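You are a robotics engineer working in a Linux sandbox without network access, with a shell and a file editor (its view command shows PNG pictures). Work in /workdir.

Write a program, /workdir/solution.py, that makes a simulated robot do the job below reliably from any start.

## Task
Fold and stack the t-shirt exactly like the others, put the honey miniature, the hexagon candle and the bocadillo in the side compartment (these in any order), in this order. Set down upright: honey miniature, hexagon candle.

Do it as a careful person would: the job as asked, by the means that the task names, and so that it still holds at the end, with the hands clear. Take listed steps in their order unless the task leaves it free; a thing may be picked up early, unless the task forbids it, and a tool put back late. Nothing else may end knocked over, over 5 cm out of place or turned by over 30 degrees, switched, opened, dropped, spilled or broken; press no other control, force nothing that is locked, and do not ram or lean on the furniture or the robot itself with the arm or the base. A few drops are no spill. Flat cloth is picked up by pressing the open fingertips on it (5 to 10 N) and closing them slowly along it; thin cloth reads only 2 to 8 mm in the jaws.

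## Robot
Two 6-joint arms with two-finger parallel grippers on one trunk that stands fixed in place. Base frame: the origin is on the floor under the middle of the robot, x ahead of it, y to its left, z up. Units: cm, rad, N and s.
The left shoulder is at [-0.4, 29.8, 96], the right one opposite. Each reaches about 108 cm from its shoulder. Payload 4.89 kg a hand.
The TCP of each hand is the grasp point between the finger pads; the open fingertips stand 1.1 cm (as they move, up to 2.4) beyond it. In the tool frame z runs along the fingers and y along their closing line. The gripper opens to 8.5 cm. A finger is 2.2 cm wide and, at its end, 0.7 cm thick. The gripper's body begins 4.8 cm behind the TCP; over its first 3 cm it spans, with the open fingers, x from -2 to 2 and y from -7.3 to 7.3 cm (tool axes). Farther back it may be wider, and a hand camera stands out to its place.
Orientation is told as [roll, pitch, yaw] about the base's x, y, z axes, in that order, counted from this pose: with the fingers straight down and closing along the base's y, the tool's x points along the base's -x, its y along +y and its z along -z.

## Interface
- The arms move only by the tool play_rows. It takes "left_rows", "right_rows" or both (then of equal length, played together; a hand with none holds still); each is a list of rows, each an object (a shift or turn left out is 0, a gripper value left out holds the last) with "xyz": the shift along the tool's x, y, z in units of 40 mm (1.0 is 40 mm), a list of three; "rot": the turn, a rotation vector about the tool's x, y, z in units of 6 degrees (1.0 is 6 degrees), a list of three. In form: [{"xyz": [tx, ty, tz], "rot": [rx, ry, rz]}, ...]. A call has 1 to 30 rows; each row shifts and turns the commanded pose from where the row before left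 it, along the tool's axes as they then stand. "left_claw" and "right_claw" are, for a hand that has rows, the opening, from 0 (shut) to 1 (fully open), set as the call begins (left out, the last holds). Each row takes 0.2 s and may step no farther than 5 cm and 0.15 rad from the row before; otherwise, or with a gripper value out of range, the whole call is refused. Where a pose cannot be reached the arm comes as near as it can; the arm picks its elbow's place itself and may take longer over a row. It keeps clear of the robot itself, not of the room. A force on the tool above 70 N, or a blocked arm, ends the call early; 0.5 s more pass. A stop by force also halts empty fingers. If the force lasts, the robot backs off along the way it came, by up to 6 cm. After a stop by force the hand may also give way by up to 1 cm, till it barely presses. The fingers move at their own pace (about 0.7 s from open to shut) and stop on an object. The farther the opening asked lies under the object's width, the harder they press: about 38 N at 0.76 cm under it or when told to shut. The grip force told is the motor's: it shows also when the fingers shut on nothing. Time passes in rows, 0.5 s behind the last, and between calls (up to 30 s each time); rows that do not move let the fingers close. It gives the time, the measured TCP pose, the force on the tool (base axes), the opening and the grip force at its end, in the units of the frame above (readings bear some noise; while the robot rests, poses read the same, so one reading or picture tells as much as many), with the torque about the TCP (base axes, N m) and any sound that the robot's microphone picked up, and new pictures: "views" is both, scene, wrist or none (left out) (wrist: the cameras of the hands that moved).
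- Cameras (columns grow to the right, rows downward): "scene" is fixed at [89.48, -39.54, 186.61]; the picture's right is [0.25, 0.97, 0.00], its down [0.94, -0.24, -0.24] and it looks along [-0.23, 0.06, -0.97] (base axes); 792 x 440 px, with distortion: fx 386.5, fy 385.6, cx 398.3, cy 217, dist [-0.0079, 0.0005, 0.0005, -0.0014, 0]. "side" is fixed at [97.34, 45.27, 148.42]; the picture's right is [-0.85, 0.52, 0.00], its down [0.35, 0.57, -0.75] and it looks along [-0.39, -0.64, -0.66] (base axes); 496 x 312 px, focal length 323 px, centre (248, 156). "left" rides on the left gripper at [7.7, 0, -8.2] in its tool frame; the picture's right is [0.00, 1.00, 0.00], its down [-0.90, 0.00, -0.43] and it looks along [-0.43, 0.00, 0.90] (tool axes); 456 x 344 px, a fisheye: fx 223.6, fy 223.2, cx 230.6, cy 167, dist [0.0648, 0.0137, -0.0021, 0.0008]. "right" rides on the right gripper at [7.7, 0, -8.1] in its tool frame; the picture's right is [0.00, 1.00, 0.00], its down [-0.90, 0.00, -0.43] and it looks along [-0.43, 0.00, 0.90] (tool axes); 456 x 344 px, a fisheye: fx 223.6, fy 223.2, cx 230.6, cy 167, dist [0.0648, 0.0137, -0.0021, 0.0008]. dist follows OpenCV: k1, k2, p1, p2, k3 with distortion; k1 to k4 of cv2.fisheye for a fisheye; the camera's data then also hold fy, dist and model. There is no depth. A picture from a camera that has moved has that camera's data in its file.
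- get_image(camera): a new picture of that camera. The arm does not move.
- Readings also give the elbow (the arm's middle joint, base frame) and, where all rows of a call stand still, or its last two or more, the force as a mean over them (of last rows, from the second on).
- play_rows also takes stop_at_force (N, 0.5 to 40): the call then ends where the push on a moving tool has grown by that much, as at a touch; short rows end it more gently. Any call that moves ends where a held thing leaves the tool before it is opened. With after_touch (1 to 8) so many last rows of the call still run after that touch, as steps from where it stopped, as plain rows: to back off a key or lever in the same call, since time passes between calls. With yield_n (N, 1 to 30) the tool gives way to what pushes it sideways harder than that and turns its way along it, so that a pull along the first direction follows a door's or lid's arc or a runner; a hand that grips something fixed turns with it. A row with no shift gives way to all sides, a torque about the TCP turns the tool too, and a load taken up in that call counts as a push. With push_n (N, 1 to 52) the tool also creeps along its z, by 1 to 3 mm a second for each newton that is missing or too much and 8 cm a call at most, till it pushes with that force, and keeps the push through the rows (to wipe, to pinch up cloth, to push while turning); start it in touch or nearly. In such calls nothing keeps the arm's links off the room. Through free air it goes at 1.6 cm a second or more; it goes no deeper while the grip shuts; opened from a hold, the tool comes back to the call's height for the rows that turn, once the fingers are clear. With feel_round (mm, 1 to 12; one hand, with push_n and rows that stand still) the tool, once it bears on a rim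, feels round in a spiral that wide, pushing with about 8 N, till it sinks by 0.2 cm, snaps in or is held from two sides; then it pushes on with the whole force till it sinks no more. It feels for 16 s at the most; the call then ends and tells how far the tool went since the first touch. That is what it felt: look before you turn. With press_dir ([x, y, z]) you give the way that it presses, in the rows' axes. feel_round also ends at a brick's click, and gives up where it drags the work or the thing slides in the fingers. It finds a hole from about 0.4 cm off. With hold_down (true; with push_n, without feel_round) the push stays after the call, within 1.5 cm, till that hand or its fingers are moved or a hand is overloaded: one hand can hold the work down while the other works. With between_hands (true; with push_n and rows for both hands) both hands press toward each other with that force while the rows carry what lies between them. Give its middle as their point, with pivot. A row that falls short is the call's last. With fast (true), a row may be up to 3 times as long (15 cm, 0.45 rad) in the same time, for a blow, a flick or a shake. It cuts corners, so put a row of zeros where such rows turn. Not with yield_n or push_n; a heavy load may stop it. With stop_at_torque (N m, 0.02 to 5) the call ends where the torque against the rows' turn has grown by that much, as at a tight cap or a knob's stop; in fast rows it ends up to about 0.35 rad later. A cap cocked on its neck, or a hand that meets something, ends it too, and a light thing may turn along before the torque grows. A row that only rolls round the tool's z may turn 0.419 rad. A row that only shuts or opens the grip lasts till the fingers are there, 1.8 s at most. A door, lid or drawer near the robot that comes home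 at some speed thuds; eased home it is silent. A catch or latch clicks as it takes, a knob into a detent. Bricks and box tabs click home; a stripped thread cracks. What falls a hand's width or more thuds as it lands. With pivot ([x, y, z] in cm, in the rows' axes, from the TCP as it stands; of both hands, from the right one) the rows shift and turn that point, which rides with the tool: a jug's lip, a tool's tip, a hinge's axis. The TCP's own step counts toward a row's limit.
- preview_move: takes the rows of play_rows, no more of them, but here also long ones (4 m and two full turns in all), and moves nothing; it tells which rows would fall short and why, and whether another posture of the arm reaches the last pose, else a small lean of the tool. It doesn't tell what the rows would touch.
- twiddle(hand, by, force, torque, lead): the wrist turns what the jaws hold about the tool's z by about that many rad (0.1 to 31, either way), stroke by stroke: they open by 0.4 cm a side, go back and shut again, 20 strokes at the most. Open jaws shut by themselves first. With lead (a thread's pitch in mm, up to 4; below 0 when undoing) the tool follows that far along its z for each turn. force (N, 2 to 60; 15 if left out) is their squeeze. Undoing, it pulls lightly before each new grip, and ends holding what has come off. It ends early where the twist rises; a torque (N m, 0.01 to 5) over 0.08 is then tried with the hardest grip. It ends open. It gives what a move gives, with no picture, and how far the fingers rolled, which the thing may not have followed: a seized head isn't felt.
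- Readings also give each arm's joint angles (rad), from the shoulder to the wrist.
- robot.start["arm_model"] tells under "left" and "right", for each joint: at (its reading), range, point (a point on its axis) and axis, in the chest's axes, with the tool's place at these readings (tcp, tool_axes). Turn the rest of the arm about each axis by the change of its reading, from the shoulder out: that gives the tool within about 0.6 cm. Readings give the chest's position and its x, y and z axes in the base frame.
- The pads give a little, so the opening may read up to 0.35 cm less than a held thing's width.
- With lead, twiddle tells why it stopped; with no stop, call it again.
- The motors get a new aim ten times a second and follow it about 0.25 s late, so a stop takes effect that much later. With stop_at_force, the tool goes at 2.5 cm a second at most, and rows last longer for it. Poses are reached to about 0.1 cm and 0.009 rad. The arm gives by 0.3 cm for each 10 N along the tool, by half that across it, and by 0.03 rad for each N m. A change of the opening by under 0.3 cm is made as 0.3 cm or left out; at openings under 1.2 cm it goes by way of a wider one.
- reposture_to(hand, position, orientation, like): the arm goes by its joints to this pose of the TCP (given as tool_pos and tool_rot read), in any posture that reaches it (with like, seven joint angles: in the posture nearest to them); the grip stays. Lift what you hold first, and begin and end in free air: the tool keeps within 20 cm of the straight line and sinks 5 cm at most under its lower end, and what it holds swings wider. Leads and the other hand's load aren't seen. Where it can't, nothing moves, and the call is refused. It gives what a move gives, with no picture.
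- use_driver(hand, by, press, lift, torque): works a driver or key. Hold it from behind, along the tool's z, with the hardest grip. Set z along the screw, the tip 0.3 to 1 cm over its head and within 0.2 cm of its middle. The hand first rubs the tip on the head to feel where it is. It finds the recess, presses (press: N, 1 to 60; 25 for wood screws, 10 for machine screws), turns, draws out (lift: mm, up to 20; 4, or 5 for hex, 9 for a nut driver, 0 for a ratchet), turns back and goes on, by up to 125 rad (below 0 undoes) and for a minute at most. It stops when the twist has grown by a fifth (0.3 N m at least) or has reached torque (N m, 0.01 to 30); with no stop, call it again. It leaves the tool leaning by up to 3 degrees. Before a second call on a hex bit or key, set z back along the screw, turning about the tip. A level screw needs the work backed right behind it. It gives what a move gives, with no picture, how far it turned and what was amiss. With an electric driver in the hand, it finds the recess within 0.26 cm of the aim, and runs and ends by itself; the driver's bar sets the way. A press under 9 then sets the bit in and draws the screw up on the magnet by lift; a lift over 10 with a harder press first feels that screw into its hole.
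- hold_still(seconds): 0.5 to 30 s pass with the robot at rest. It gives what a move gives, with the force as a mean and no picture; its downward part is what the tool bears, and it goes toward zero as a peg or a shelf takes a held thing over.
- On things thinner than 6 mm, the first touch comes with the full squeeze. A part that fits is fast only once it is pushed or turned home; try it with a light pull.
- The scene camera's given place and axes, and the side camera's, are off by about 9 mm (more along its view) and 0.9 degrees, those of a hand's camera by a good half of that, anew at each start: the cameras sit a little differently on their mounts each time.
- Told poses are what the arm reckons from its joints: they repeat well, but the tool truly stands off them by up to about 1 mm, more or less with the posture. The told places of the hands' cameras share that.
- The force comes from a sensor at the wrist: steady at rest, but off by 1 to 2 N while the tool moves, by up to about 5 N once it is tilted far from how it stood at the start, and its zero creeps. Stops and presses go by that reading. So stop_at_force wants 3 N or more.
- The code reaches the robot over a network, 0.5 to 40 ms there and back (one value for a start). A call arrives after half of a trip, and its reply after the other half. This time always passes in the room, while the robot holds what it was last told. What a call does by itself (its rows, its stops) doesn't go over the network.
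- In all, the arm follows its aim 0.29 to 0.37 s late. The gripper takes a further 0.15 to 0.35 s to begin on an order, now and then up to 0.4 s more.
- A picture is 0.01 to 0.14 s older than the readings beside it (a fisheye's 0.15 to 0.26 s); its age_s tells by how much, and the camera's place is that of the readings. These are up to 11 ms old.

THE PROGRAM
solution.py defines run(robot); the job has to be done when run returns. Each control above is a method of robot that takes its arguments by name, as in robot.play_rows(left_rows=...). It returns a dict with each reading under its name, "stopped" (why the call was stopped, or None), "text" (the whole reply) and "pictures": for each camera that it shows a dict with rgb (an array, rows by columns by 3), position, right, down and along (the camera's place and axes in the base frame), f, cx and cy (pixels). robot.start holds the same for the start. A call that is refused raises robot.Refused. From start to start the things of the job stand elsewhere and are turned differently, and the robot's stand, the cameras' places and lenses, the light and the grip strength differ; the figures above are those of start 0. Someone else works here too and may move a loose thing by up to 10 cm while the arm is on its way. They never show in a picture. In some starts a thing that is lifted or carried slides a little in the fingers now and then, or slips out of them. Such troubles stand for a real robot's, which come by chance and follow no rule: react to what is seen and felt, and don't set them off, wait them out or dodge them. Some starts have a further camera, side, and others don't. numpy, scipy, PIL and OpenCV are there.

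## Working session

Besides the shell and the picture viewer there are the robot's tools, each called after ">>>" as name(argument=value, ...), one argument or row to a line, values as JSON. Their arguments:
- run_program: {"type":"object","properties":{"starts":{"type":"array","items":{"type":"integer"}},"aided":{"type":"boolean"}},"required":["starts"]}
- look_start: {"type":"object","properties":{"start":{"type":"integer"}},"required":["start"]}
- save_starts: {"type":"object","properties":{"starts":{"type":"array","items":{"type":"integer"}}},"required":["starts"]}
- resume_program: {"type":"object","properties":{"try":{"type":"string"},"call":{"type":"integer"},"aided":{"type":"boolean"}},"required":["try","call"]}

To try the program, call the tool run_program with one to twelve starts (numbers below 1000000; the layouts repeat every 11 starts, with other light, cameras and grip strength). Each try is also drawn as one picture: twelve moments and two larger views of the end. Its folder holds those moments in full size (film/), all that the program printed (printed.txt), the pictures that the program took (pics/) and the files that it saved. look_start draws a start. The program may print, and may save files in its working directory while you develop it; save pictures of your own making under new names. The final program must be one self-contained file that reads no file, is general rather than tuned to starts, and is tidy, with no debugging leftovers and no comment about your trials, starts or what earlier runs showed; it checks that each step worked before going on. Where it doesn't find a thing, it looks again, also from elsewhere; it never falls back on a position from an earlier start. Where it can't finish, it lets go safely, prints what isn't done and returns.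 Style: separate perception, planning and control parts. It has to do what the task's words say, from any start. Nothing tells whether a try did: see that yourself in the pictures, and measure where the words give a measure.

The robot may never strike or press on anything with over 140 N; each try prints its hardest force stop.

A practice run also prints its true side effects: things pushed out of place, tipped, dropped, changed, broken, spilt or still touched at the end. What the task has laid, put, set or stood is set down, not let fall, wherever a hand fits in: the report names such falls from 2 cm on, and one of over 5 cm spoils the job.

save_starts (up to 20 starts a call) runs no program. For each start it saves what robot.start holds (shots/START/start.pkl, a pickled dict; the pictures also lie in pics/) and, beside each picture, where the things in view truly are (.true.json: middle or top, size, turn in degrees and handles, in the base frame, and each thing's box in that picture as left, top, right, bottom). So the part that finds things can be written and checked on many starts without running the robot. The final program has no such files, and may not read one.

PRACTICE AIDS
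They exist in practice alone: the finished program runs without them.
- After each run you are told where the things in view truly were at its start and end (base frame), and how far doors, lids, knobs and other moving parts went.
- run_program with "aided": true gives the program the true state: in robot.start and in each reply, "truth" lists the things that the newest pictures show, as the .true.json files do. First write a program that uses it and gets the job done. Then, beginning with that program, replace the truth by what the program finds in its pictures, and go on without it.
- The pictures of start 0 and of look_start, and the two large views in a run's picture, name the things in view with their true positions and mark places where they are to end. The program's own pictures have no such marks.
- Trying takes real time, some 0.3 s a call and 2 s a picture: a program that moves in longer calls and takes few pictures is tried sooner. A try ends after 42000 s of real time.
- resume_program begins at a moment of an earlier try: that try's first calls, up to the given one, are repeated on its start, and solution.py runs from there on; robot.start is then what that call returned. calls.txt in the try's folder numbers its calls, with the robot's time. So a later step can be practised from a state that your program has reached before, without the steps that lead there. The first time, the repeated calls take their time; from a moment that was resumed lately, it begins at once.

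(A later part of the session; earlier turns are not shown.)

```bash
cd /workdir/dev/src; cat 70_control.py 80_scene.py
```

```text
# ======================================================================================
# Control
# ======================================================================================

class Arms:
    """Moves of the two hands, and what they feel. A way is a dict of poses by hand."""

    def __init__(self, robot):
        self.robot = robot
        self.reading = robot.start
        self.aim = {hand: np.zeros(6) for hand in HANDS}
        self._take_stock(HANDS)

    def _take_stock(self, hands):
        for hand in hands:
            self.aim[hand] = pose_of(np.array(self.reading[hand + "_tool_pos"]), self.reading[hand + "_tool_rot"],
                                     self.aim[hand][3])

    def width(self, hand):
        return self.reading[hand + "_width"]

    def force(self, hand):
        return np.array(self.reading[hand + "_force"])

    def holds_cloth(self, hand):
        return 0.04 < self.width(hand) < THICKEST_CLOTH

    def span(self):
        return float(np.linalg.norm(self.aim["left"][:3] - self.aim["right"][:3]))

    def _play(self, rows, jaws, **options):
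        """One call of rows; False if it ended early."""
        for hand in rows:
            options[hand + "_rows"] = rows[hand]
            if jaws is not None:
                options[hand + "_claw"] = float(np.clip(jaws / OPEN, 0, 1))
        try:
            self.reading = self.robot.play_rows(**options)
            complete = not (self.reading["stopped"] or any(words in self.reading["text"] for words in ("short by", "would meet")))
        except self.robot.Refused:
            self.reading, complete = self.robot.hold_still(seconds=0.5), False
        if not complete:
            self._take_stock(rows)
        return complete

    def attempt(self, *ways, pace=PLAIN, jaws=None, rest=0, **options):
        """Go through the ways, then keep still for `rest` rows; False if the move ended early."""
        paths = {hand: np.pad(path, ((0, rest), (0, 0)), "edge") for hand, path in trajectory(self.aim, ways, pace).items()}
        if pace.step > 5 or pace.turn > 0.15:
            options["fast"] = True
        for first in range(0, len(next(iter(paths.values()))), 30):
            rows = {hand: rows_along(self.aim[hand], path[first:first + 30]) for hand, path in paths.items()}
            self.aim.update({hand: path[first:first + 30][-1] for hand, path in paths.items()})
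            if not self._play(rows, jaws, **options):
                return False
        return True

    def go(self, *ways, **options):
        """Go through the ways; it is a setback if the hands end far from the last of them."""
        if not self.attempt(*ways, **options):
            if any(np.linalg.norm(self.aim[hand][:3] - p[:3]) > 3 for hand, p in ways[-1].items()):
                raise Setback(self.reading["stopped"] or "an arm fell short of its aim")

    def move(self, hand, *poses, **options):
        self.go(*({hand: p} for p in poses), **options)

    def travel(self, way, rest=0):
        """Bring empty hands to a way, first up and clear of what stands on the table."""
        risen = {hand: self.aim[hand] + UP * max(0, min(p[2], TABLE_Z + 17) - self.aim[hand][2]) for hand, p in way.items()}
        self.attempt(risen, way, pace=BRISK, jaws=OPEN, rest=rest)

    def set_jaws(self, hands, width):
        for _ in range(2):
            if self._play({hand: [{}] for hand in hands}, width):
                break

    def let_go(self, hands, width, back, up):
        """Open just enough, draw the fingers out along themselves, and rise."""
        self.set_jaws(hands, width)
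        drawn = {hand: self.aim[hand] - np.r_[tool_axes(self.aim[hand])[:, 2] * back, 0, 0, 0] for hand in hands}
        self.attempt(drawn, {hand: p + UP * up for hand, p in drawn.items()}, pace=Pace(6, 0.14, 1))

    def touch_down(self, hand, depth, force=3):
        """Sink until something bears the hand; False if nothing does."""
        return not self.attempt({hand: self.aim[hand] - UP * depth}, pace=FEELING, stop_at_force=force)

    def _press(self, way, force):
        free = {hand: self.force(hand)[2] for hand in way}
        self.go(way)
        for _ in range(5):
            lacking = {hand: force - (self.force(hand)[2] - free[hand]) for hand in way}
            if max(lacking.values()) < 1:
                break
            self.go({hand: self.aim[hand] - UP * np.clip((lacking[hand] + 2) * 0.05, 0, 0.3) for hand in way})

    def pinch(self, way, width, force, farther, wanted=None):
        """Press open fingertips on cloth and shut them, one hand after the other so that neither drags what lies beneath.

        A hand that gets less than wanted tries again farther in.
        """
        hands, wanted = list(way), wanted or dict.fromkeys(way, FIRM_CLOTH)
        self.go({hand: p + UP * 12 for hand, p in way.items()}, {hand: p + UP * 2 for hand, p in way.items()},
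                pace=BRISK, jaws=width)
        for tries_left in (2, 1, 0):
            self._press(way, force)
            for hand in way:
                self.set_jaws([hand], 0)
            way = {hand: p + shift(farther[hand]) for hand, p in way.items() if self.width(hand) < wanted[hand]}
            if not way or not tries_left:
                break
            self.set_jaws(way, 1.5)
            self.go({hand: self.aim[hand] + UP * 2.5 for hand in way})
            self.go({hand: p + UP * 2 for hand, p in way.items()}, jaws=width, rest=3)
        if not all(self.holds_cloth(hand) for hand in hands):
            self.let_go(hands, 2.5, 0, 10)
            raise Setback("a pinch did not get the cloth alone")

    def carry(self, *ways, **options):
        """Go through the ways with cloth in every hand that moves."""
        self.go(*ways, **options)
        if not all(self.holds_cloth(hand) for hand in ways[-1]):
            raise Setback("the cloth slipped out")

    def stretch(self, most, step, tension):
        """Draw the hands apart until the cloth between them is taut."""
        apart = np.r_[unit(self.aim["left"][:3] - self.aim["right"][:3]), 0, 0, 0]
        slack = self.force("right") - self.force("left")
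        for _ in range(round(most / step)):
            self.carry({hand: self.aim[hand] + apart * SIDE[hand] * step / 2 for hand in HANDS})
            if (self.force("right") - self.force("left") - slack) @ apart[:3] / 2 > tension:
                break

    def grasp(self, hand, width):
        """Close on a rigid thing of about this width, firmly but not hard; False if there is none."""
        for squeeze in (0.45, 0.8, 1.15):
            self.set_jaws([hand], width - squeeze)
            if self.reading[hand + "_grip_force"] > 12:
                return True
        return False


# ======================================================================================
# The job
# ======================================================================================

class Scene:
    """What the robot knows of the table, and the looks by which it learns it."""

    OVERLOOKS = ((44, 42, 0.2), (55, 20, -0.3), (35, 70, -0.4))
    # height, turn, back, side and lean of the views that calibrate a hand's camera
    CALIBRATION = ((95, -0.6, 30, 0, 0.7), (98, -2.7, 8, 0, 0), (112, -1.5, 14, 10, 0), (92, 0, 6, 10, 0),
                   (100, 1.5, 10, -8, 0), (112, 2.7, 14, 0, 0), (95, 0.6, 30, 0, 0.7), (112, 0, 16, 0, 0))

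    def __init__(self, robot, arms):
        self.robot, self.arms = robot, arms
        self.errors = {}
        self.table = self.hamper = self.hamper_home = self.pile_z = self.pile_in_hamper = None
        self.gifts = []
        self.board = []             # places on the board that the gifts stand on

    @property
    def pile(self):
        return self.hamper.moved(*self.pile_in_hamper)

    @property
    def gift_places(self):
        return [spot.place for spot in self.gifts]

    def camera(self, name):
        return Camera(self.robot.get_image(camera=name)["pictures"][name], self.errors.get(name))

    def look(self, hand, xy, z, turn=0.0, back=0.0, side=0.0, lean=0.0):
        """A picture of a place from above. The other hand, if it is empty and near, makes room."""
        way, other = {hand: camera_pose(hand, xy, z, turn, back, side, lean)}, OTHER[hand]
        if distance(self.arms.aim[other], xy) < 44 and not self.arms.holds_cloth(other):
            aside = xy[:2] + 45 * unit(ARM_BASE[other][:2] + (30, SIDE[other] * 20) - xy[:2])
            way[other] = pose(aside, 106, radial(other, xy), 0.3)
        self.arms.travel(way, rest=3)
        return self.camera(hand)

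    def park(self, *hands):
        self.arms.travel({hand: pose((35, SIDE[hand] * 62), 112, 0) for hand in hands})

    def overlooks(self):
        """Pictures of the whole table from one vantage after another."""
        cameras = []
        for x, y, inward in self.OVERLOOKS:
            self.arms.travel({hand: pose((x, SIDE[hand] * y), 128, -SIDE[hand] * inward) for hand in HANDS}, rest=3)
            cameras += [self.camera(name) for name in self.robot.start["pictures"]]
            yield cameras

    def survey(self):
        """Find the pile, the hamper, the table and the gifts, and calibrate the hands' cameras on the way."""
        for cameras in self.overlooks():
            rough = spot_pile(cameras)
            close = rough is not None and self._measure_pile(rough)
            self.table = find_table(cameras + close, rough) if close else None
            if self.table is not None:
                self.hamper_home = self.hamper
                self.gifts = spot_gifts(close, self.table, self.pile)
                self.find_gifts(self.nearest_hand(self.gift_places or [rough]), len(GIFT_KINDS))
                self.board = self.gift_places
                return True
        raise Setback("no pile of folded shirts in sight")

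    def _measure_pile(self, rough):
        """Look at the pile's logo from all round with either hand; gives the pictures, or none if it is no pile."""
        logo, spread, cameras = np.r_[rough, TABLE_Z + 4.2], (5, 5, 0.25), []
        for hand in sorted(HANDS, key=lambda hand: radius(hand, rough)):
            self.park(OTHER[hand])
            pictures = [self.look(hand, logo, *view).picture for view in self.CALIBRATION]
            fit = calibrate(pictures, logo, spread)
            if fit is not None:
                (self.errors[hand], logo), spread = fit, 0.1
                cameras = [Camera(picture, fit[0]) for picture in pictures] + cameras
        if not cameras:
            return []
        pile, misfit = fit_pile(cameras[-1], logo)
        self.hamper, _ = fit_hamper(cameras[-1], [pile.moved(4.7), pile.moved(-4.7, 0, np.pi)])
        self.pile_in_hamper = (*self.hamper.local(pile.origin), wrap(pile.angle - self.hamper.angle))
        self.pile_z = logo[2] + LOGO_DEPTH
        return cameras if misfit < 1 else []

    @staticmethod
    def nearest_hand(places):
        return min(HANDS, key=lambda hand: radius(hand, places).max())

    def follow_hamper(self, camera, own_doing=False):
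        """Take the hamper's place from a picture that plainly shows it elsewhere. Where someone else put it, it belongs."""
        _, believed = fit_hamper(camera, [self.hamper], 0.5, 0.02)
        if believed < 0.05:
            hamper, contrast = fit_hamper(camera, [self.hamper], 11, 0.4)
            if contrast > max(0.05, 1.4 * believed):
                if self.hamper is self.hamper_home and not own_doing:
                    self.hamper_home = hamper
                self.hamper = hamper

    def find_gifts(self, hand, count, packed=()):
        """Look for so many loose gifts: where they were last seen, then all round the hamper."""
        areas = [np.mean(self.gift_places, 0)] if self.gifts else []
        areas += list(self.hamper([(0, 26), (24, 14), (-24, 14), (26, -14), (-26, -14), (0, -26)]))
        cameras = []
        for area in areas:
            if outside(self.table, area) < 5 and radius(hand, area) < 105:
                cameras += [self.look(hand, area, 106, 0, back, side) for back, side in ((11, 0), (3, -8), (3, 8))]
                self.gifts = [spot for spot in spot_gifts(cameras, self.table, self.pile)
                              if all(distance(spot.place, place) > 3 for place in packed)]
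                if len(self.gifts) >= count:
                    break

    def find_shirt(self):
        """The footprint of the loose shirt, seen from the near side and from above its far end."""
        for cameras in self.overlooks():
            rough = spot_loose_cloth(cameras, self.table, self.pile)
            if rough is not None:
                hand = "right" if radius("right", rough) < 110 else self.nearest_hand([rough])
                beyond = rough + 8 * heading(radial(hand, rough))
                views = [self.look(hand, rough, 108, back=16), self.look(hand, beyond, 95, -2.75, 8, 0, -0.45)]
                footprint = cloth_footprint(views, rough, self.pile)
                if footprint is not None:
                    return footprint
        raise Setback("no loose shirt in sight")


class HamperMover:
    """Slides the hamper by its end wall to where both hands can work in it, and back home."""

    HAND = "left"
    WALL = (HAMPER_SIZE[0] / 2 - 0.4, 3.5)      # between two of the gifts' places

    def __init__(self, arms, scene):
        self.arms, self.scene = arms, scene

    def is_at(self, goal, tolerance):
        hamper = self.scene.hamper
        return distance(hamper.origin, goal.origin) < tolerance and abs(wrap(hamper.angle - goal.angle)) < tolerance / 20

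    def bring(self, goal, tolerance):
        for _ in range(4):
            if self.is_at(goal, tolerance):
                return
            self._slide(hamper_route(self.scene.hamper, goal, self.scene.board + self.scene.gift_places))
            camera = self.scene.look(self.HAND, goal.origin, 112, back=16)
            self.scene.hamper, _ = fit_hamper(camera, [goal], 11, 0.5)
        if not self.is_at(goal, tolerance):
            raise Setback("the hamper would not slide")

    def bring_home(self):
        self.bring(self.scene.hamper_home, 3.5)
        return True

    def _slide(self, route):
        hand, arms = self.HAND, self.arms
        yaw = natural_yaw(hand, route[0](self.WALL), route[0].angle, np.pi)
        for lean in np.arange(0, 0.61, 0.05):
            poses = [pose(frame(self.WALL), RIM_Z - 1.8, yaw + frame.angle - route[0].angle, lean) for frame in route]
            if all(arm_state(hand, p)[0] > 1.5 for p in poses):
                break
        if not arms.holds_cloth(OTHER[hand]):
            self.scene.park(OTHER[hand])
        arms.travel({hand: poses[0] + UP * 14})
        arms.move(hand, poses[0] + UP * 9, jaws=2.8, rest=3)
        arms.move(hand, poses[0] + UP * 3)
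        if not arms.touch_down(hand, 3, 6):
            arms.set_jaws([hand], 0)
            if arms.width(hand) > 0.3:
                arms.attempt(*({hand: p} for p in poses[1:]), pace=SLIDING)
        arms.let_go([hand], 2.4, 0, 12)
```

```bash
cd /workdir/dev/src; cat 85_shirt.py
```

```text
class ShirtFolder:
    """From a heap to a folded shirt on the pile. After a setback it begins again from what it then holds or sees.

    The shirt lies down face up if the right hand has its right sleeve and the left hand its left hem corner.
    """

    ROUNDS = 8
    MIDDLE_X = -6.7         # pile frame: where the middle of the doubled shirt is laid,
    HEM_Y = 8.2             # and its hem
    SIDE_LINE = 10.0        # from the shirt's middle to the line along which it is lifted again
    LINE_Y = {"right": 4.0, "left": -8.3}

    def __init__(self, arms, scene, mover):
        self.arms, self.scene, self.mover = arms, scene, mover
        self.sites = LaySites(scene.table, scene.gift_places, LAY_DRIFT)
        self.next_grip = None       # where to take the shirt up again, if that is known
        self.keeper = "right"       # the hand that keeps hold, should both hold it after a setback
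        self.true_ends = set()      # the hands that hold an end of the diagonal
        self.untouched = True
        self.on_pile = False

    def fold(self):
        """True once the shirt lies neatly on the pile."""
        scene = self.scene
        for _ in range(self.ROUNDS):
            try:
                place = working_place(scene.hamper, scene.table, scene.gift_places, self.sites)
                holder = self.take_up()
                if holder != self.mover.HAND:
                    self.mover.bring(place, 2.5)
                self.take_diagonal(holder)
                shirt = self.check_lay(self.lay_out())
                self.lay_double(*self.take_shoulders(shirt))
                self.fold_sides()
                self.check_fold()
                return True
            except Setback as setback:
                print("Setback with the shirt:", setback)
        return False

    def take_up(self):
        """Let the shirt hang from one hand, and tell which."""
        arms = self.arms
        holders = [hand for hand in (self.keeper, OTHER[self.keeper]) if arms.holds_cloth(hand)] or [self._pinch_loose_shirt()]
        holder, free = holders[0], OTHER[holders[0]]
        self.next_grip, self.on_pile = None, False
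        self.true_ends &= {holder}
        if free in holders and arms.span() > 36:
            self._change_hands(holder)
            return holder
        top = hang_pose(holder, 49.5 if self.untouched and self.true_ends else 45)
        self.untouched = False
        if arms.width(free) < 2:
            arms.let_go([free], 4, 8, 4)
        arms.travel({free: side_view(free, top, 0, 40) + UP * 6})
        start, reach = arms.aim[holder], radius(holder, arms.aim[holder])
        above = np.r_[start[:2] - max(0, reach - 88) * heading(radial(holder, start)), 133, start[3:]]
        lift = [start + UP * 12, above] if start[2] < 120 else []
        arms.carry(*({holder: p} for p in lift + [top - UP * 8, top]), pace=SWAYLESS)
        return holder

    def _grips(self):
        """Places at which to try and take up the loose shirt, the best first."""
        if self.next_grip is not None:
            yield self.next_grip
        for choose in [sleeve_grip] * 2 * self.untouched + [protruding_grip, middle_grip]:
            yield choose(self.scene.find_shirt())

    def _pinch_loose_shirt(self):
        """Pinch the shirt wherever it lies, and tell with which hand."""
        arms = self.arms
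        for grip in self._grips():
            hand, p = loose_pinch(grip, self.scene.hamper)
            if p is None:
                continue
            try:
                if not grip.on_sleeve:
                    arms.travel({hand: p + UP * 18})
                    arms.move(hand, p + UP * 10, jaws=4)
                    arms.touch_down(hand, 10, 4)
                    p = arms.aim[hand]
                arms.pinch({hand: p}, 4, 3, {hand: grip.inward * (0.7 if grip.on_sleeve else 1.5)})
            except Setback as setback:
                print("Setback with the shirt:", setback)
                continue
            self.true_ends = {hand} if grip.on_sleeve else set()
            return hand
        self.next_grip = None
        raise Setback("it could not be taken up")

    def take_diagonal(self, holder):
        """The lowest point of a shirt that hangs from a sleeve is the far hem corner, and the other way round."""
        length = self._catch_lowest(OTHER[holder])
        if holder not in self.true_ends or length < 43:
            self._change_hands(OTHER[holder])
            self._catch_lowest(holder)
        self.true_ends = set(HANDS)

    def _catch_lowest(self, hand):
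        """Take the lowest point of the hanging shirt; gives how far it hung down."""
        arms, holder = self.arms, OTHER[hand]
        bite, turns = 1.4, [0.55, 0.15, -0.25, -0.65]
        for _ in range(5):
            top, cameras = arms.aim[holder], []
            for turn in turns:
                arms.move(hand, side_view(hand, top, turn, 20), pace=BRISK, jaws=OPEN, rest=2)
                cameras.append(self.scene.camera(hand))
            turns.reverse()
            cloth = hanging_cloth(cameras, top)
            if cloth is None:
                continue
            tip = lowest_point(cloth, top)
            if tip[2] > CATCH_Z + 4.5:
                arms.carry({holder: top - UP * (tip[2] - CATCH_Z)}, pace=LOWERING)
                continue
            p = catch_pose(hand, cloth, tip, bite)
            back = -shift(heading(p[3]))
            arms.move(hand, p + 9 * back - 4.5 * UP, p - 4 * UP, p, pace=Pace(5, 0.3, 2))
            arms.set_jaws([hand], 0)
            if arms.width(hand) >= FIRM_CLOTH:
                self.keeper = hand
                return top[2] - tip[2]
            arms.set_jaws([hand], OPEN)
            arms.move(hand, p - 4 * UP, p + 14 * back - 4 * UP)
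            bite += 0.5
        self.put_down()
        raise Setback("the lowest corner was not caught")

    def _change_hands(self, keeper):
        """Of two hands that hold the shirt, one rises with it while the other sinks and lets go."""
        arms, top, across = self.arms, hang_pose(keeper, 45), np.array([0.0, 1.0])
        span, steep = min(arms.span(), 45), SIDE[keeper] * 0.9
        slope = np.arcsin((arms.aim["left"][2] - arms.aim["right"][2]) / arms.span())
        middle = top[:3] - SIDE[keeper] * span / 2 * np.r_[across * np.cos(steep), np.sin(steep)]
        ways = swing(arms.aim, middle, across, span, np.linspace(slope, steep, 5)[1:], [1.2] * 4)
        ways[-1][keeper] = top
        arms.carry(*ways, pace=SWAYLESS)
        arms.let_go([OTHER[keeper]], OPEN, 15, 0)
        arms.move(OTHER[keeper], side_view(OTHER[keeper], top, 0.55, 28), rest=6)

    def lay_out(self):
        """Stretch the diagonal and drag the shirt flat, collar first; gives the frame of the site."""
        arms, scene = self.arms, self.scene
        site, _ = self.sites.beside(scene.hamper)
        ends = {hand: site(DIAGONAL[hand]) for hand in HANDS}
        track = Frame((ends["left"] + ends["right"]) / 2, site.angle - HANG_SKEW)
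        high = np.sign(arms.aim["left"][2] - arms.aim["right"][2])
        arms.carry(*swing(arms.aim, np.r_[track((0, LAY_RUN)), 111], track.x, 45, (0.87 * high, 0.35 * high, 0.087),
                          (1.04, 0.97, 0.9)), pace=SWAYLESS)
        arms.stretch(9, 1.5, 1.3)
        if arms.span() < 47:
            raise Setback("the hands do not hold the ends of its diagonal")
        half = arms.span() / 2 - 0.4

        def way(run, height, lean):
            poses = {}
            for hand in HANDS:
                lowest = 6.5 if outside(scene.hamper(HAMPER_BOX), ends[hand]) < 7 else 3
                place = track((SIDE[hand] * half, run + track.local(ends[hand])[1] * (height < 8)))
                poses[hand] = cloth_hold(hand, np.r_[place, TABLE_Z + max(height + SIDE[hand] * 2.15, lowest)], lean)
            return poses

        arms.carry(way(LAY_RUN, 27, 0.75), way(LAY_RUN - 7, 19, 0.7), way(4, 8.1, 0.6), way(0, 3, 0.55), pace=LOWERING)
        arms.let_go(["right"], 4, 5, 6)
        return site

    def check_lay(self, site):
        """The shirt's frame, if it lies face up with its shoulders fit for a pinch. If only they are amiss, the hem stays held."""
        arms, scene = self.arms, self.scene
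        for back, side in ((16, 0), (6, -8)):
            camera = scene.look("right", site((0, 36)), 112, 0, back, side)
            scene.follow_hamper(camera)
            shirt, misfit, face_up = fit_collar(camera, site.moved(*LAY_DRIFT), scene.pile)
            if misfit < GOOD_COLLAR and face_up:
                break
        if face_up and misfit >= GOOD_COLLAR:
            raise Setback("its shoulders do not lie flat")
        if face_up and shoulder_pinches(shirt, scene.hamper) is None:
            self.sites = LaySites(scene.table, scene.gift_places, (*site.local(shirt.origin), wrap(shirt.angle - site.angle)))
            raise Setback("its shoulders cannot be pinched where they lie")
        corner, self.true_ends = arms.aim["left"][:2], set()
        arms.let_go(["left"], 4, 5, 6)
        if misfit < GOOD_COLLAR:
            x = -SHOULDER_X if face_up else SHOULDER_X
            self.next_grip = Grip(shirt((x, top_edge(x) - 1.5)), -shirt.y, False)
        else:
            inward = unit(site(DIAGONAL["right"]) - corner)
            self.next_grip = Grip(corner + 4 * inward, inward, False)
        if not face_up:
            raise Setback("it does not lie face up")
        return shirt

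    def take_shoulders(self, shirt):
        """Pinch both shoulders and lift; gives where each hand holds the shirt, and its yaw against the shirt's."""
        arms, pinches = self.arms, shoulder_pinches(shirt, self.scene.hamper)
        arms.pinch({hand: p for hand, (_, p) in pinches.items()}, SHOULDER_JAWS, 4,
                   dict.fromkeys(HANDS, -0.3 * shirt.y), dict.fromkeys(HANDS, 0.19))
        self.next_grip, self.keeper = None, "right"
        arms.carry(*({hand: arms.aim[hand] + shift(-10 * shirt.y, z) for hand in HANDS} for z in (24, 42)), pace=SWAYLESS)
        return ({hand: np.array([SIDE[hand] * x, top_edge(x) - 0.55 * SHOULDER_BITE]) for hand, (x, _) in pinches.items()},
                {hand: wrap(p[3] - azimuth(-SIDE[hand] * shirt.x)) for hand, (_, p) in pinches.items()})

    def lay_double(self, holds, twists):
        """Lay the lower half on the pile, hem first, and bring the shoulders back over it, so the chest is on top."""
        arms, pile, top = self.arms, self.scene.pile, self.scene.pile_z
        middle, length = (holds["left"] + holds["right"]) / 2
        half = holds["left"][0] - middle

        def way(y, z, lean=0.0):
            poses = {}
            for hand in HANDS:
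                longer, inward = holds[hand][1] - length, -SIDE[hand] * pile.x
                place = pile((self.MIDDLE_X + middle + SIDE[hand] * half, y + longer * (z < 6)))
                poses[hand] = np.r_[place, top + z + longer * (z >= 6),
                                    natural_yaw(hand, place, azimuth(inward) + 0.7 * twists[hand]),
                                    inward * (0.25 + max(0, z - 15) / 100) - pile.y * lean]
            return poses

        arms.carry(way(self.HEM_Y - 2.5, length + 8), way(self.HEM_Y + 5, length + 4.5), pace=SWAYLESS)
        arms.stretch(3, 1.0, 0.9)
        half = arms.span() / 2 - 0.2
        crease = (self.HEM_Y - 30.3) / 2
        upright, end = length - (self.HEM_Y - crease) - 0.8, 11.3 - (NECK_Y - length)
        arms.carry(way(self.HEM_Y + 5, length + 0.5), way(self.HEM_Y - 17, length - 9.2), way(crease - 1.2, upright), pace=LOWERING)
        arms.go(way(crease + 0.5 * upright, 0.68 * upright, 0.45), way(end - 2, 4, 0.9), way(end, 1.6, 0.9), pace=LAYING)
        arms.let_go(HANDS, 2.5, 3.4, 10)
        self.next_grip = Grip(pile((self.MIDDLE_X - 5, 10.5)), -pile.y, False)

    def fold_sides(self):
        """Lift the doubled shirt along one side line, then lay it from the far sleeve on, so both sides fold under."""
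        arms, scene, width = self.arms, self.scene, 5.5
        for back, side in ((16, 0), (6, 8)):
            camera = scene.look("right", scene.pile((self.MIDDLE_X, 0)), 112, 0, back, side)
            scene.follow_hamper(camera)
            logo = logo_point(camera, scene.pile((self.MIDDLE_X, 0)), scene.pile_z + 0.6)
            if logo is not None:
                break
        else:
            raise Setback("the chest print does not show on the doubled shirt")
        pile, top = scene.pile, scene.pile_z
        middle = pile.local(logo) - LOGO_AT
        if abs(middle[0] - self.MIDDLE_X) > 2.5 or abs(middle[1] - 0.3) > 1.5:
            raise Setback("its halves do not lie on one another")
        pinches = {hand: pinch_pose(hand, pile(middle + (self.SIDE_LINE, self.LINE_Y[hand])), top + 0.2,
                                    pile.angle + np.pi * (hand == "right"), width, 0.4, 0.3) for hand in HANDS}
        if any(p is None for p in pinches.values()):
            raise Setback("the side line is out of reach")
        arms.pinch(pinches, width, 7, {hand: 0.7 * SIDE[hand] * pile.y for hand in HANDS}, {"right": 0.46, "left": 0.28})
        self.next_grip, self.keeper = None, "left"
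        ys = {hand: pile.local(arms.aim[hand])[1] - middle[1] + 0.7 for hand in HANDS}

        def way(x, z, lean=0.0):
            askew = min(z / 20, 1) * 0.8        # the sleeve's weight swings the hanging cloth toward the hem
            return {hand: np.r_[pile((x, ys[hand] + askew)), top + z, p[3], p[4:] * (1 - lean / 2) - pile.x * lean]
                    for hand, p in pinches.items()}

        hanging, across = 35.65 - width / 2, 21.25 - width / 2
        arms.carry(way(middle[0] + self.SIDE_LINE - 3, 12), way(6, hanging + 1.5), way(9, hanging + 1.5), pace=Pace(4.5, 0.14, 4))
        slack = arms.span()
        arms.stretch(2.4, 0.8, 1.0)
        ys = {hand: y - SIDE[hand] * (arms.span() - slack - 0.3) / 2 for hand, y in ys.items()}
        end = self.SIDE_LINE - 0.97 * width / 2 - 0.3
        arms.carry(way(9, hanging - 1), way(-PILE_HALF[0] - 3, across, 0.2), pace=LOWERING)
        arms.go(way(0.48 * across - PILE_HALF[0], 0.7 * across, 0.6), way(end - 2, 4.6, 1.0), way(end, 2.0, 1.0), pace=LAYING)
        arms.let_go(HANDS, 2.2, 4.5, 10)
        self.next_grip, self.on_pile = Grip(pile((-5, 11.2)), -pile.y, False), True
        self._pat()

    def _pat(self):
        """Press the creases down at the four corners."""
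        pile = self.scene.pile
        for x in (7.3, -7.0):
            pats = {hand: pinch_pose(hand, pile((x, y)), self.scene.pile_z + 0.7, pile.angle + np.pi * (hand == "right"), 0, 0.4, 0.3)
                    for hand, y in (("right", 6.0), ("left", -8.5))}
            pats = {hand: p for hand, p in pats.items() if p is not None}
            if pats:
                above = {hand: p + UP * 7 for hand, p in pats.items()}
                self.arms.go(above, pace=BRISK, jaws=3)
                self.arms.attempt(pats, pace=LOWERING)
                self.arms.go(above)

    def check_fold(self):
        scene = self.scene
        for back, side in ((14, 0), (4, 6), (4, -6), (14, 10)):
            overhang, offset = judge_fold(scene.look("right", scene.pile.origin, 112, 0, back, side), scene.pile, scene.pile_z)
            if overhang < 2.0 and offset < 2.3:
                return
        raise Setback("the fold is not neat")

    def put_down(self):
        """Lower whatever cloth the hands still hold onto the free part of the table."""
        arms = self.arms
        holders = [hand for hand in HANDS if arms.holds_cloth(hand)]
        if holders:
            holder, site = holders[-1], self.sites.beside(self.scene.hamper)[0]
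            if len(holders) > 1:
                arms.let_go(holders[:1], 4, 8, 4)
                self.scene.park(holders[0])
            place = site((-4 * SIDE[OTHER[holder]], 30))
            arms.attempt({holder: arms.aim[holder] + UP * max(0, 130 - arms.aim[holder][2])},
                         *({holder: pose(place, z, radial(holder, place), 0.6)} for z in (130, TABLE_Z + 6)), pace=SWAYLESS)
            arms.let_go([holder], 4, 0, 15)
```

```bash
cd /workdir/dev/src; cat 50_shirt_eyes.py 55_gift_eyes.py 90_gifts.py
```

```text
def spot_loose_cloth(cameras, table, pile):
    """Rough place of the shirt wherever it lies on the table beside the pile, or None."""
    votes = 0
    for camera in cameras:
        view = PlanView(camera, BASE_FRAME, ROOM_BOX, TABLE_Z + 3, 1.0)
        offset = np.linalg.norm(view.grid - camera.position[:2], axis=-1)
        steepness = np.cos(np.arctan2(offset, camera.position[2] - TABLE_Z))
        votes = votes + view.opened(view.yellowness > CLOTH_YELLOW, 3) * steepness ** 3
    free = (outside(table, view.grid) < 8) & (outside(pile(PILE_BOX), view.grid) > 5)
    votes = view.blur(votes * free, 5)
    return view.grid.reshape(-1, 2)[votes.argmax()] if votes.max() > 0.15 else None


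def cloth_footprint(cameras, near, pile):
    """Outline of the loose cloth near a place, as far as all pictures agree that it covers the table; or None."""
    cloth, seen = True, False
    for camera in cameras:
        view = PlanView(camera, Frame(near, np.pi / 2), (-42, 42, -42, 42), TABLE_Z + 0.4, 0.25)
        hidden = ~view.seen | (view.warmth < 0.25)
        cloth = cloth & (cloth_mask(view) | hidden | (view.brightness > GLARE))
        seen = seen | ~hidden
    places = view.frame(view.grid)
    blobs = view.blobs(view.opened(cloth & seen & (outside(pile(PILE_BOX), places) > 2), 0.6), 60)
    if not blobs:
        return None
    blob = min(blobs, key=lambda b: np.linalg.norm(view.grid[b], axis=1).min())
    return Footprint(places[blob].mean(0), places[blob & ~ndimage.binary_erosion(blob)])


def hanging_cloth(cameras, grip):
    """Points of the shirt that hangs from a grip: what looks like cloth from every side."""
    cell = 0.4
    across, heights = np.arange(-16, 16, cell), np.arange(-10, 30, cell)
    points = np.r_[grip[:2], CATCH_Z] + np.stack(np.meshgrid(across, across, heights, indexing="ij"), -1)
    solid = np.ones(points.shape[:3], bool)
    for camera in cameras:
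        red, green, blue = np.moveaxis(camera.colours(), -1, 0)
        level = camera.rgb[..., :2].min(-1)
        cloth = (2 * green - red - blue > 0.25) & ((green - red < 0.03) | (level > 140)) | (level > 190)    # lit cloth washes out
        cloth = ndimage.binary_closing(ndimage.binary_opening(cloth, np.ones((3, 3))), np.ones((3, 3)))
        pixels = camera.project(points[solid])
        solid[solid] = ndimage.map_coordinates(cloth.astype(np.uint8), pixels.T[::-1], order=0) > 0
    labels, count = ndimage.label(solid, np.ones((3, 3, 3)))
    if count == 0:
        return None
    cloth = points[labels == np.bincount(labels[solid]).argmax()]
    return cloth if len(cloth) * cell ** 3 > 8 else None


def lowest_point(cloth, grip):
    """The lowest tip of hanging cloth. From a sleeve's very end the other sleeve hangs as low as the hem, but nearer."""
    if grip[2] - cloth[:, 2].min() > 46:
        cloth = cloth[np.linalg.norm((cloth - cloth[(cloth[:, 2] - 0.2 * cloth[:, 0]).argmin()])[:, :2], axis=1) < 5]
    bottom = cloth[cloth[:, 2] < cloth[:, 2].min() + 0.9]
    lowest = bottom[bottom[:, 2] < bottom[:, 2].min() + 0.1]
    seed = lowest[np.linalg.norm(lowest - np.median(lowest, 0), axis=1).argmin()]
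    return np.r_[bottom[np.linalg.norm(bottom - seed, axis=1) < 2.5, :2].mean(0), seed[2]]


def fit_collar(camera, expected, pile):
    """Frame of a shirt laid out near the expected one, by its shoulder line; its misfit; and whether it lies face up."""
    view = PlanView(camera, expected.moved(y=42), (-36, 36, -36, 24), TABLE_Z + 0.3, 0.2)
    cloth = view.opened(cloth_mask(view), 0.4)
    gap = view.signed_distance(cloth)
    xs = np.r_[np.arange(-17, 17.1, 1.0), np.arange(-7, 7.1, 1.0)]
    edge = np.c_[xs, top_edge(xs) - 42]
    body = np.array([(x, y) for x in (-12, -6, 0, 6, 12) for y in (-5, -11)] + [(0, -17)])

    def cost(placements):
        return (np.minimum(np.abs(view.sample(gap, placed(edge, placements))), 1.5).mean(1)
                + np.clip(view.sample(gap, placed(body, placements)) + 1, 0, 3).mean(1))

    best, misfit = best_placement(cost, (0, 0, 0), (12, 12, 0.64), (0.8, 0.8, 0.08))
    shirt, places = view.frame.moved(*best).moved(y=-42), view.frame(view.grid)
    chest = (shirt if misfit < GOOD_COLLAR else expected)((0, CHEST_Y))
    near = (np.linalg.norm(places - chest, axis=-1) < 11) & (outside(pile(PILE_BOX), places) > 0)
    logo = find_logo(view, cloth & near)
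    return shirt, misfit, logo is not None and distance(view.frame(logo), chest) < 7


def judge_fold(camera, pile, top):
    """How far the cloth sticks out past the pile's edges, and how far its logo lies from the one beneath."""
    view = PlanView(camera, pile, (-24, 24, -24, 24), top + 1.5, 0.2)
    cloth = view.opened(cloth_mask(view), 0.4)
    blobs = view.blobs(cloth, 200)
    logo = logo_point(camera, pile(LOGO_AT), top + 2.5)
    if not blobs or logo is None:
        return np.inf, np.inf
    return float((np.abs(view.grid[blobs[0]]) - PILE_HALF).max()), distance(logo, pile(LOGO_AT))


def gift_sightings(camera, sign):
    """Places of small yellow (sign +1) or red (-1) patches that stand out against wood or slate."""
    z = TABLE_Z + 4 + sign
    extent = 0.85 * (camera.position[2] - z)
    view = PlanView(camera, Frame(camera.position, np.pi / 2), (-extent, extent, -extent, extent), z, 0.25)
    mask = view.yellowness > 0.33 if sign > 0 else view.closed(view.yellowness < -0.15, 0.5)
    return [view.frame(view.grid[blob].mean(0))
            for blob in view.blobs(view.opened(ndimage.binary_fill_holes(mask), 0.9), 5)
            if blob.sum() * view.cell ** 2 < 45
            and np.median(view.yellowness[np.abs(view.signed_distance(blob) - 1.1) < 0.4]) > -0.12]


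def spot_gifts(cameras, table, pile):
    """Rough places of the gifts. Each must show in two pictures, since the lamp's glare hides some and feigns others."""
    spots = []
    for sign in (1, -1):
        groups = []
        for place in (place for camera in cameras for place in gift_sightings(camera, sign)):
            if outside(table, place) < -1 and outside(pile(PILE_BOX), place) > 2.5:
                group = next((group for group in groups if distance(np.mean(group, 0), place) < 2.8), None)
                if group is None:
                    groups.append([place])
                else:
                    group.append(place)
        spots += [Spot(sign, np.mean(group, 0)) for group in sorted(groups, key=len, reverse=True) if len(group) > 1]
    return spots


def fit_gift(camera, sign, near, floor):
    """The gift standing near a place, by the outline of its top in a picture from straight above; or None."""
    fits = []
    for kind in GIFT_KINDS:
        if kind.sign != sign:
            continue
        view = PlanView(camera, Frame(near, np.pi / 2), (-8, 8, -8, 8), floor + kind.height, 0.1)
        colour = np.clip(sign * (view.yellowness - 0.12), 0, 0.4)
        points, normals = along_outline(kind.outline, 0.3)

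        def cost(placements):
            inner, outer = (view.sample(colour, placed(points + normals * d, placements)) for d in (-0.22, 0.22))
            return -(inner - outer).mean(1) / 0.4

        best, score = best_placement(cost, (0, 0, 0), (3, 3, kind.symmetry / 2), (0.25, 0.25, 0.13))
        fits.append(Gift(kind, view.frame(best[:2]), best[2], kind.favour - score))
    best = max(fits, key=lambda gift: gift.score)
    return best if best.score > 0.3 else None


class GiftPacker:
    """Carries the gifts into the side compartment, upright and no higher than its rim demands."""

    TRIES = 9
    SLOT_PITCH = 8.3

    def __init__(self, arms, scene):
        self.arms, self.scene = arms, scene
        self.packed = []

    def missing(self):
        names = [gift.kind.name for gift in self.packed]
        return [kind.name for kind in GIFT_KINDS if kind.name not in names] if len(names) < len(GIFT_KINDS) else []

    def slots(self):
        return self.scene.hamper([(COMPARTMENT_X, y) for y in (-self.SLOT_PITCH, 0, self.SLOT_PITCH)])

    def pack(self):
        scene = self.scene
        hand = scene.nearest_hand(scene.gift_places + list(self.slots()))
        scene.park(OTHER[hand])
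        unsure = True
        for _ in range(self.TRIES):
            taken = [gift.place for gift in self.packed]
            if unsure or not scene.gifts:
                scene.follow_hamper(scene.look(hand, scene.hamper.origin, 112, back=14))
                scene.find_gifts(hand, len(GIFT_KINDS) - len(taken), taken)
            if not scene.gifts:
                return
            try:
                self._pack_one(hand, taken)
                unsure = False
            except Setback as setback:
                print("Setback with a gift:", setback)
                self.arms.let_go([hand], min(self.arms.width(hand) + 1.5, OPEN), 0, 12)
                unsure = True
            if not self.missing():
                return

    def _pack_one(self, hand, taken):
        arms, scene = self.arms, self.scene
        free = [slot for slot in self.slots() if all(distance(slot, place) > 5.5 for place in taken)]
        if not free:
            raise Setback("no room in the compartment")
        slot = max(free, key=lambda slot: distance(slot, np.mean(scene.gift_places, 0)))

        def neighbours(spot):
            return taken + [other.place for other in scene.gifts if other is not spot]

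        spot = min(scene.gifts, key=lambda spot: low_route(spot.place, slot, neighbours(spot), scene.pile)[1])
        gift = self._inspect(hand, spot.sign, spot.place)
        if gift is None:
            raise Setback("it does not stand upright where it was seen")
        if not self._in_compartment(gift):
            self._carry(hand, gift, slot, neighbours(spot))
            gift = self._inspect(hand, spot.sign, slot)
            if gift is None or not self._in_compartment(gift):
                raise Setback("it does not stand in the compartment")
        scene.gifts = [other for other in scene.gifts if other is not spot]
        self.packed.append(gift)

    def _in_compartment(self, gift):
        x, y = self.scene.hamper.local(gift.place)
        return abs(x - COMPARTMENT_X) < 3 and abs(y) < HAMPER_SIZE[1] / 2 - 2.2

    def _inspect(self, hand, sign, place):
        for back, side in ((3, 0), (0, 4), (1, -4)):
            gift = fit_gift(self.scene.look(hand, place, 93, 0, back, side), sign, place, BOARD_Z)
            if gift is not None:
                return gift
        return None

    def _carry(self, hand, gift, slot, neighbours):
        arms, scene, width = self.arms, self.scene, gift.kind.width
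        over_foot = max(0.4, gift.kind.height - 3.4) - finger_retreat(width)
        final_yaw = natural_yaw(hand, slot, scene.hamper.angle, np.pi)
        yaw = gift_yaw(hand, gift, neighbours, final_yaw)
        grip = pose(gift.place, BOARD_Z + over_foot, yaw)
        arms.move(hand, grip + UP * 11, grip + UP * 6, pace=BRISK, jaws=width + 2.5)
        if arms.touch_down(hand, 6, 5) and arms.aim[hand][2] > grip[2] + 1:
            raise Setback("a finger came down on something")
        if not arms.grasp(hand, width):
            raise Setback("the jaws closed on nothing")
        via, _ = low_route(gift.place, slot, neighbours, scene.pile)
        z = RIM_Z + 1.1 + over_foot
        arms.move(hand, pose(gift.place, z, yaw), pose(via, z, final_yaw), pose(slot, z, final_yaw),
                  pose(slot, HAMPER_FLOOR_Z + 1.4 + over_foot, final_yaw), pace=CARRYING)
        if arms.reading[hand + "_grip_force"] < 5:
            raise Setback("it slipped out")
        arms.touch_down(hand, 2.4)
        arms.let_go([hand], arms.width(hand) + 1.5, 0, 12)


def run(robot):
    def worked(step):
        try:
            return step()
        except (Setback, robot.Refused) as trouble:
            print("Stopped:", trouble)
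            return False

    arms = Arms(robot)
    scene = Scene(robot, arms)
    mover, packer = HamperMover(arms, scene), GiftPacker(arms, scene)
    folded, at_home = False, True
    if worked(scene.survey):
        folder = ShirtFolder(arms, scene, mover)
        folded = worked(folder.fold)
        worked(folder.put_down)
        if folder.on_pile:
            worked(packer.pack)
        at_home = worked(mover.bring_home)
    worked(lambda: scene.park(*HANDS))
    undone = ["fold the t-shirt neatly onto its pile"] * (not folded) + ["bring the hamper back to its place"] * (not at_home)
    undone += [f"put the {name} in the side compartment" for name in packer.missing()]
    print("Not done: " + "; ".join(undone) if undone else "Done.")
```

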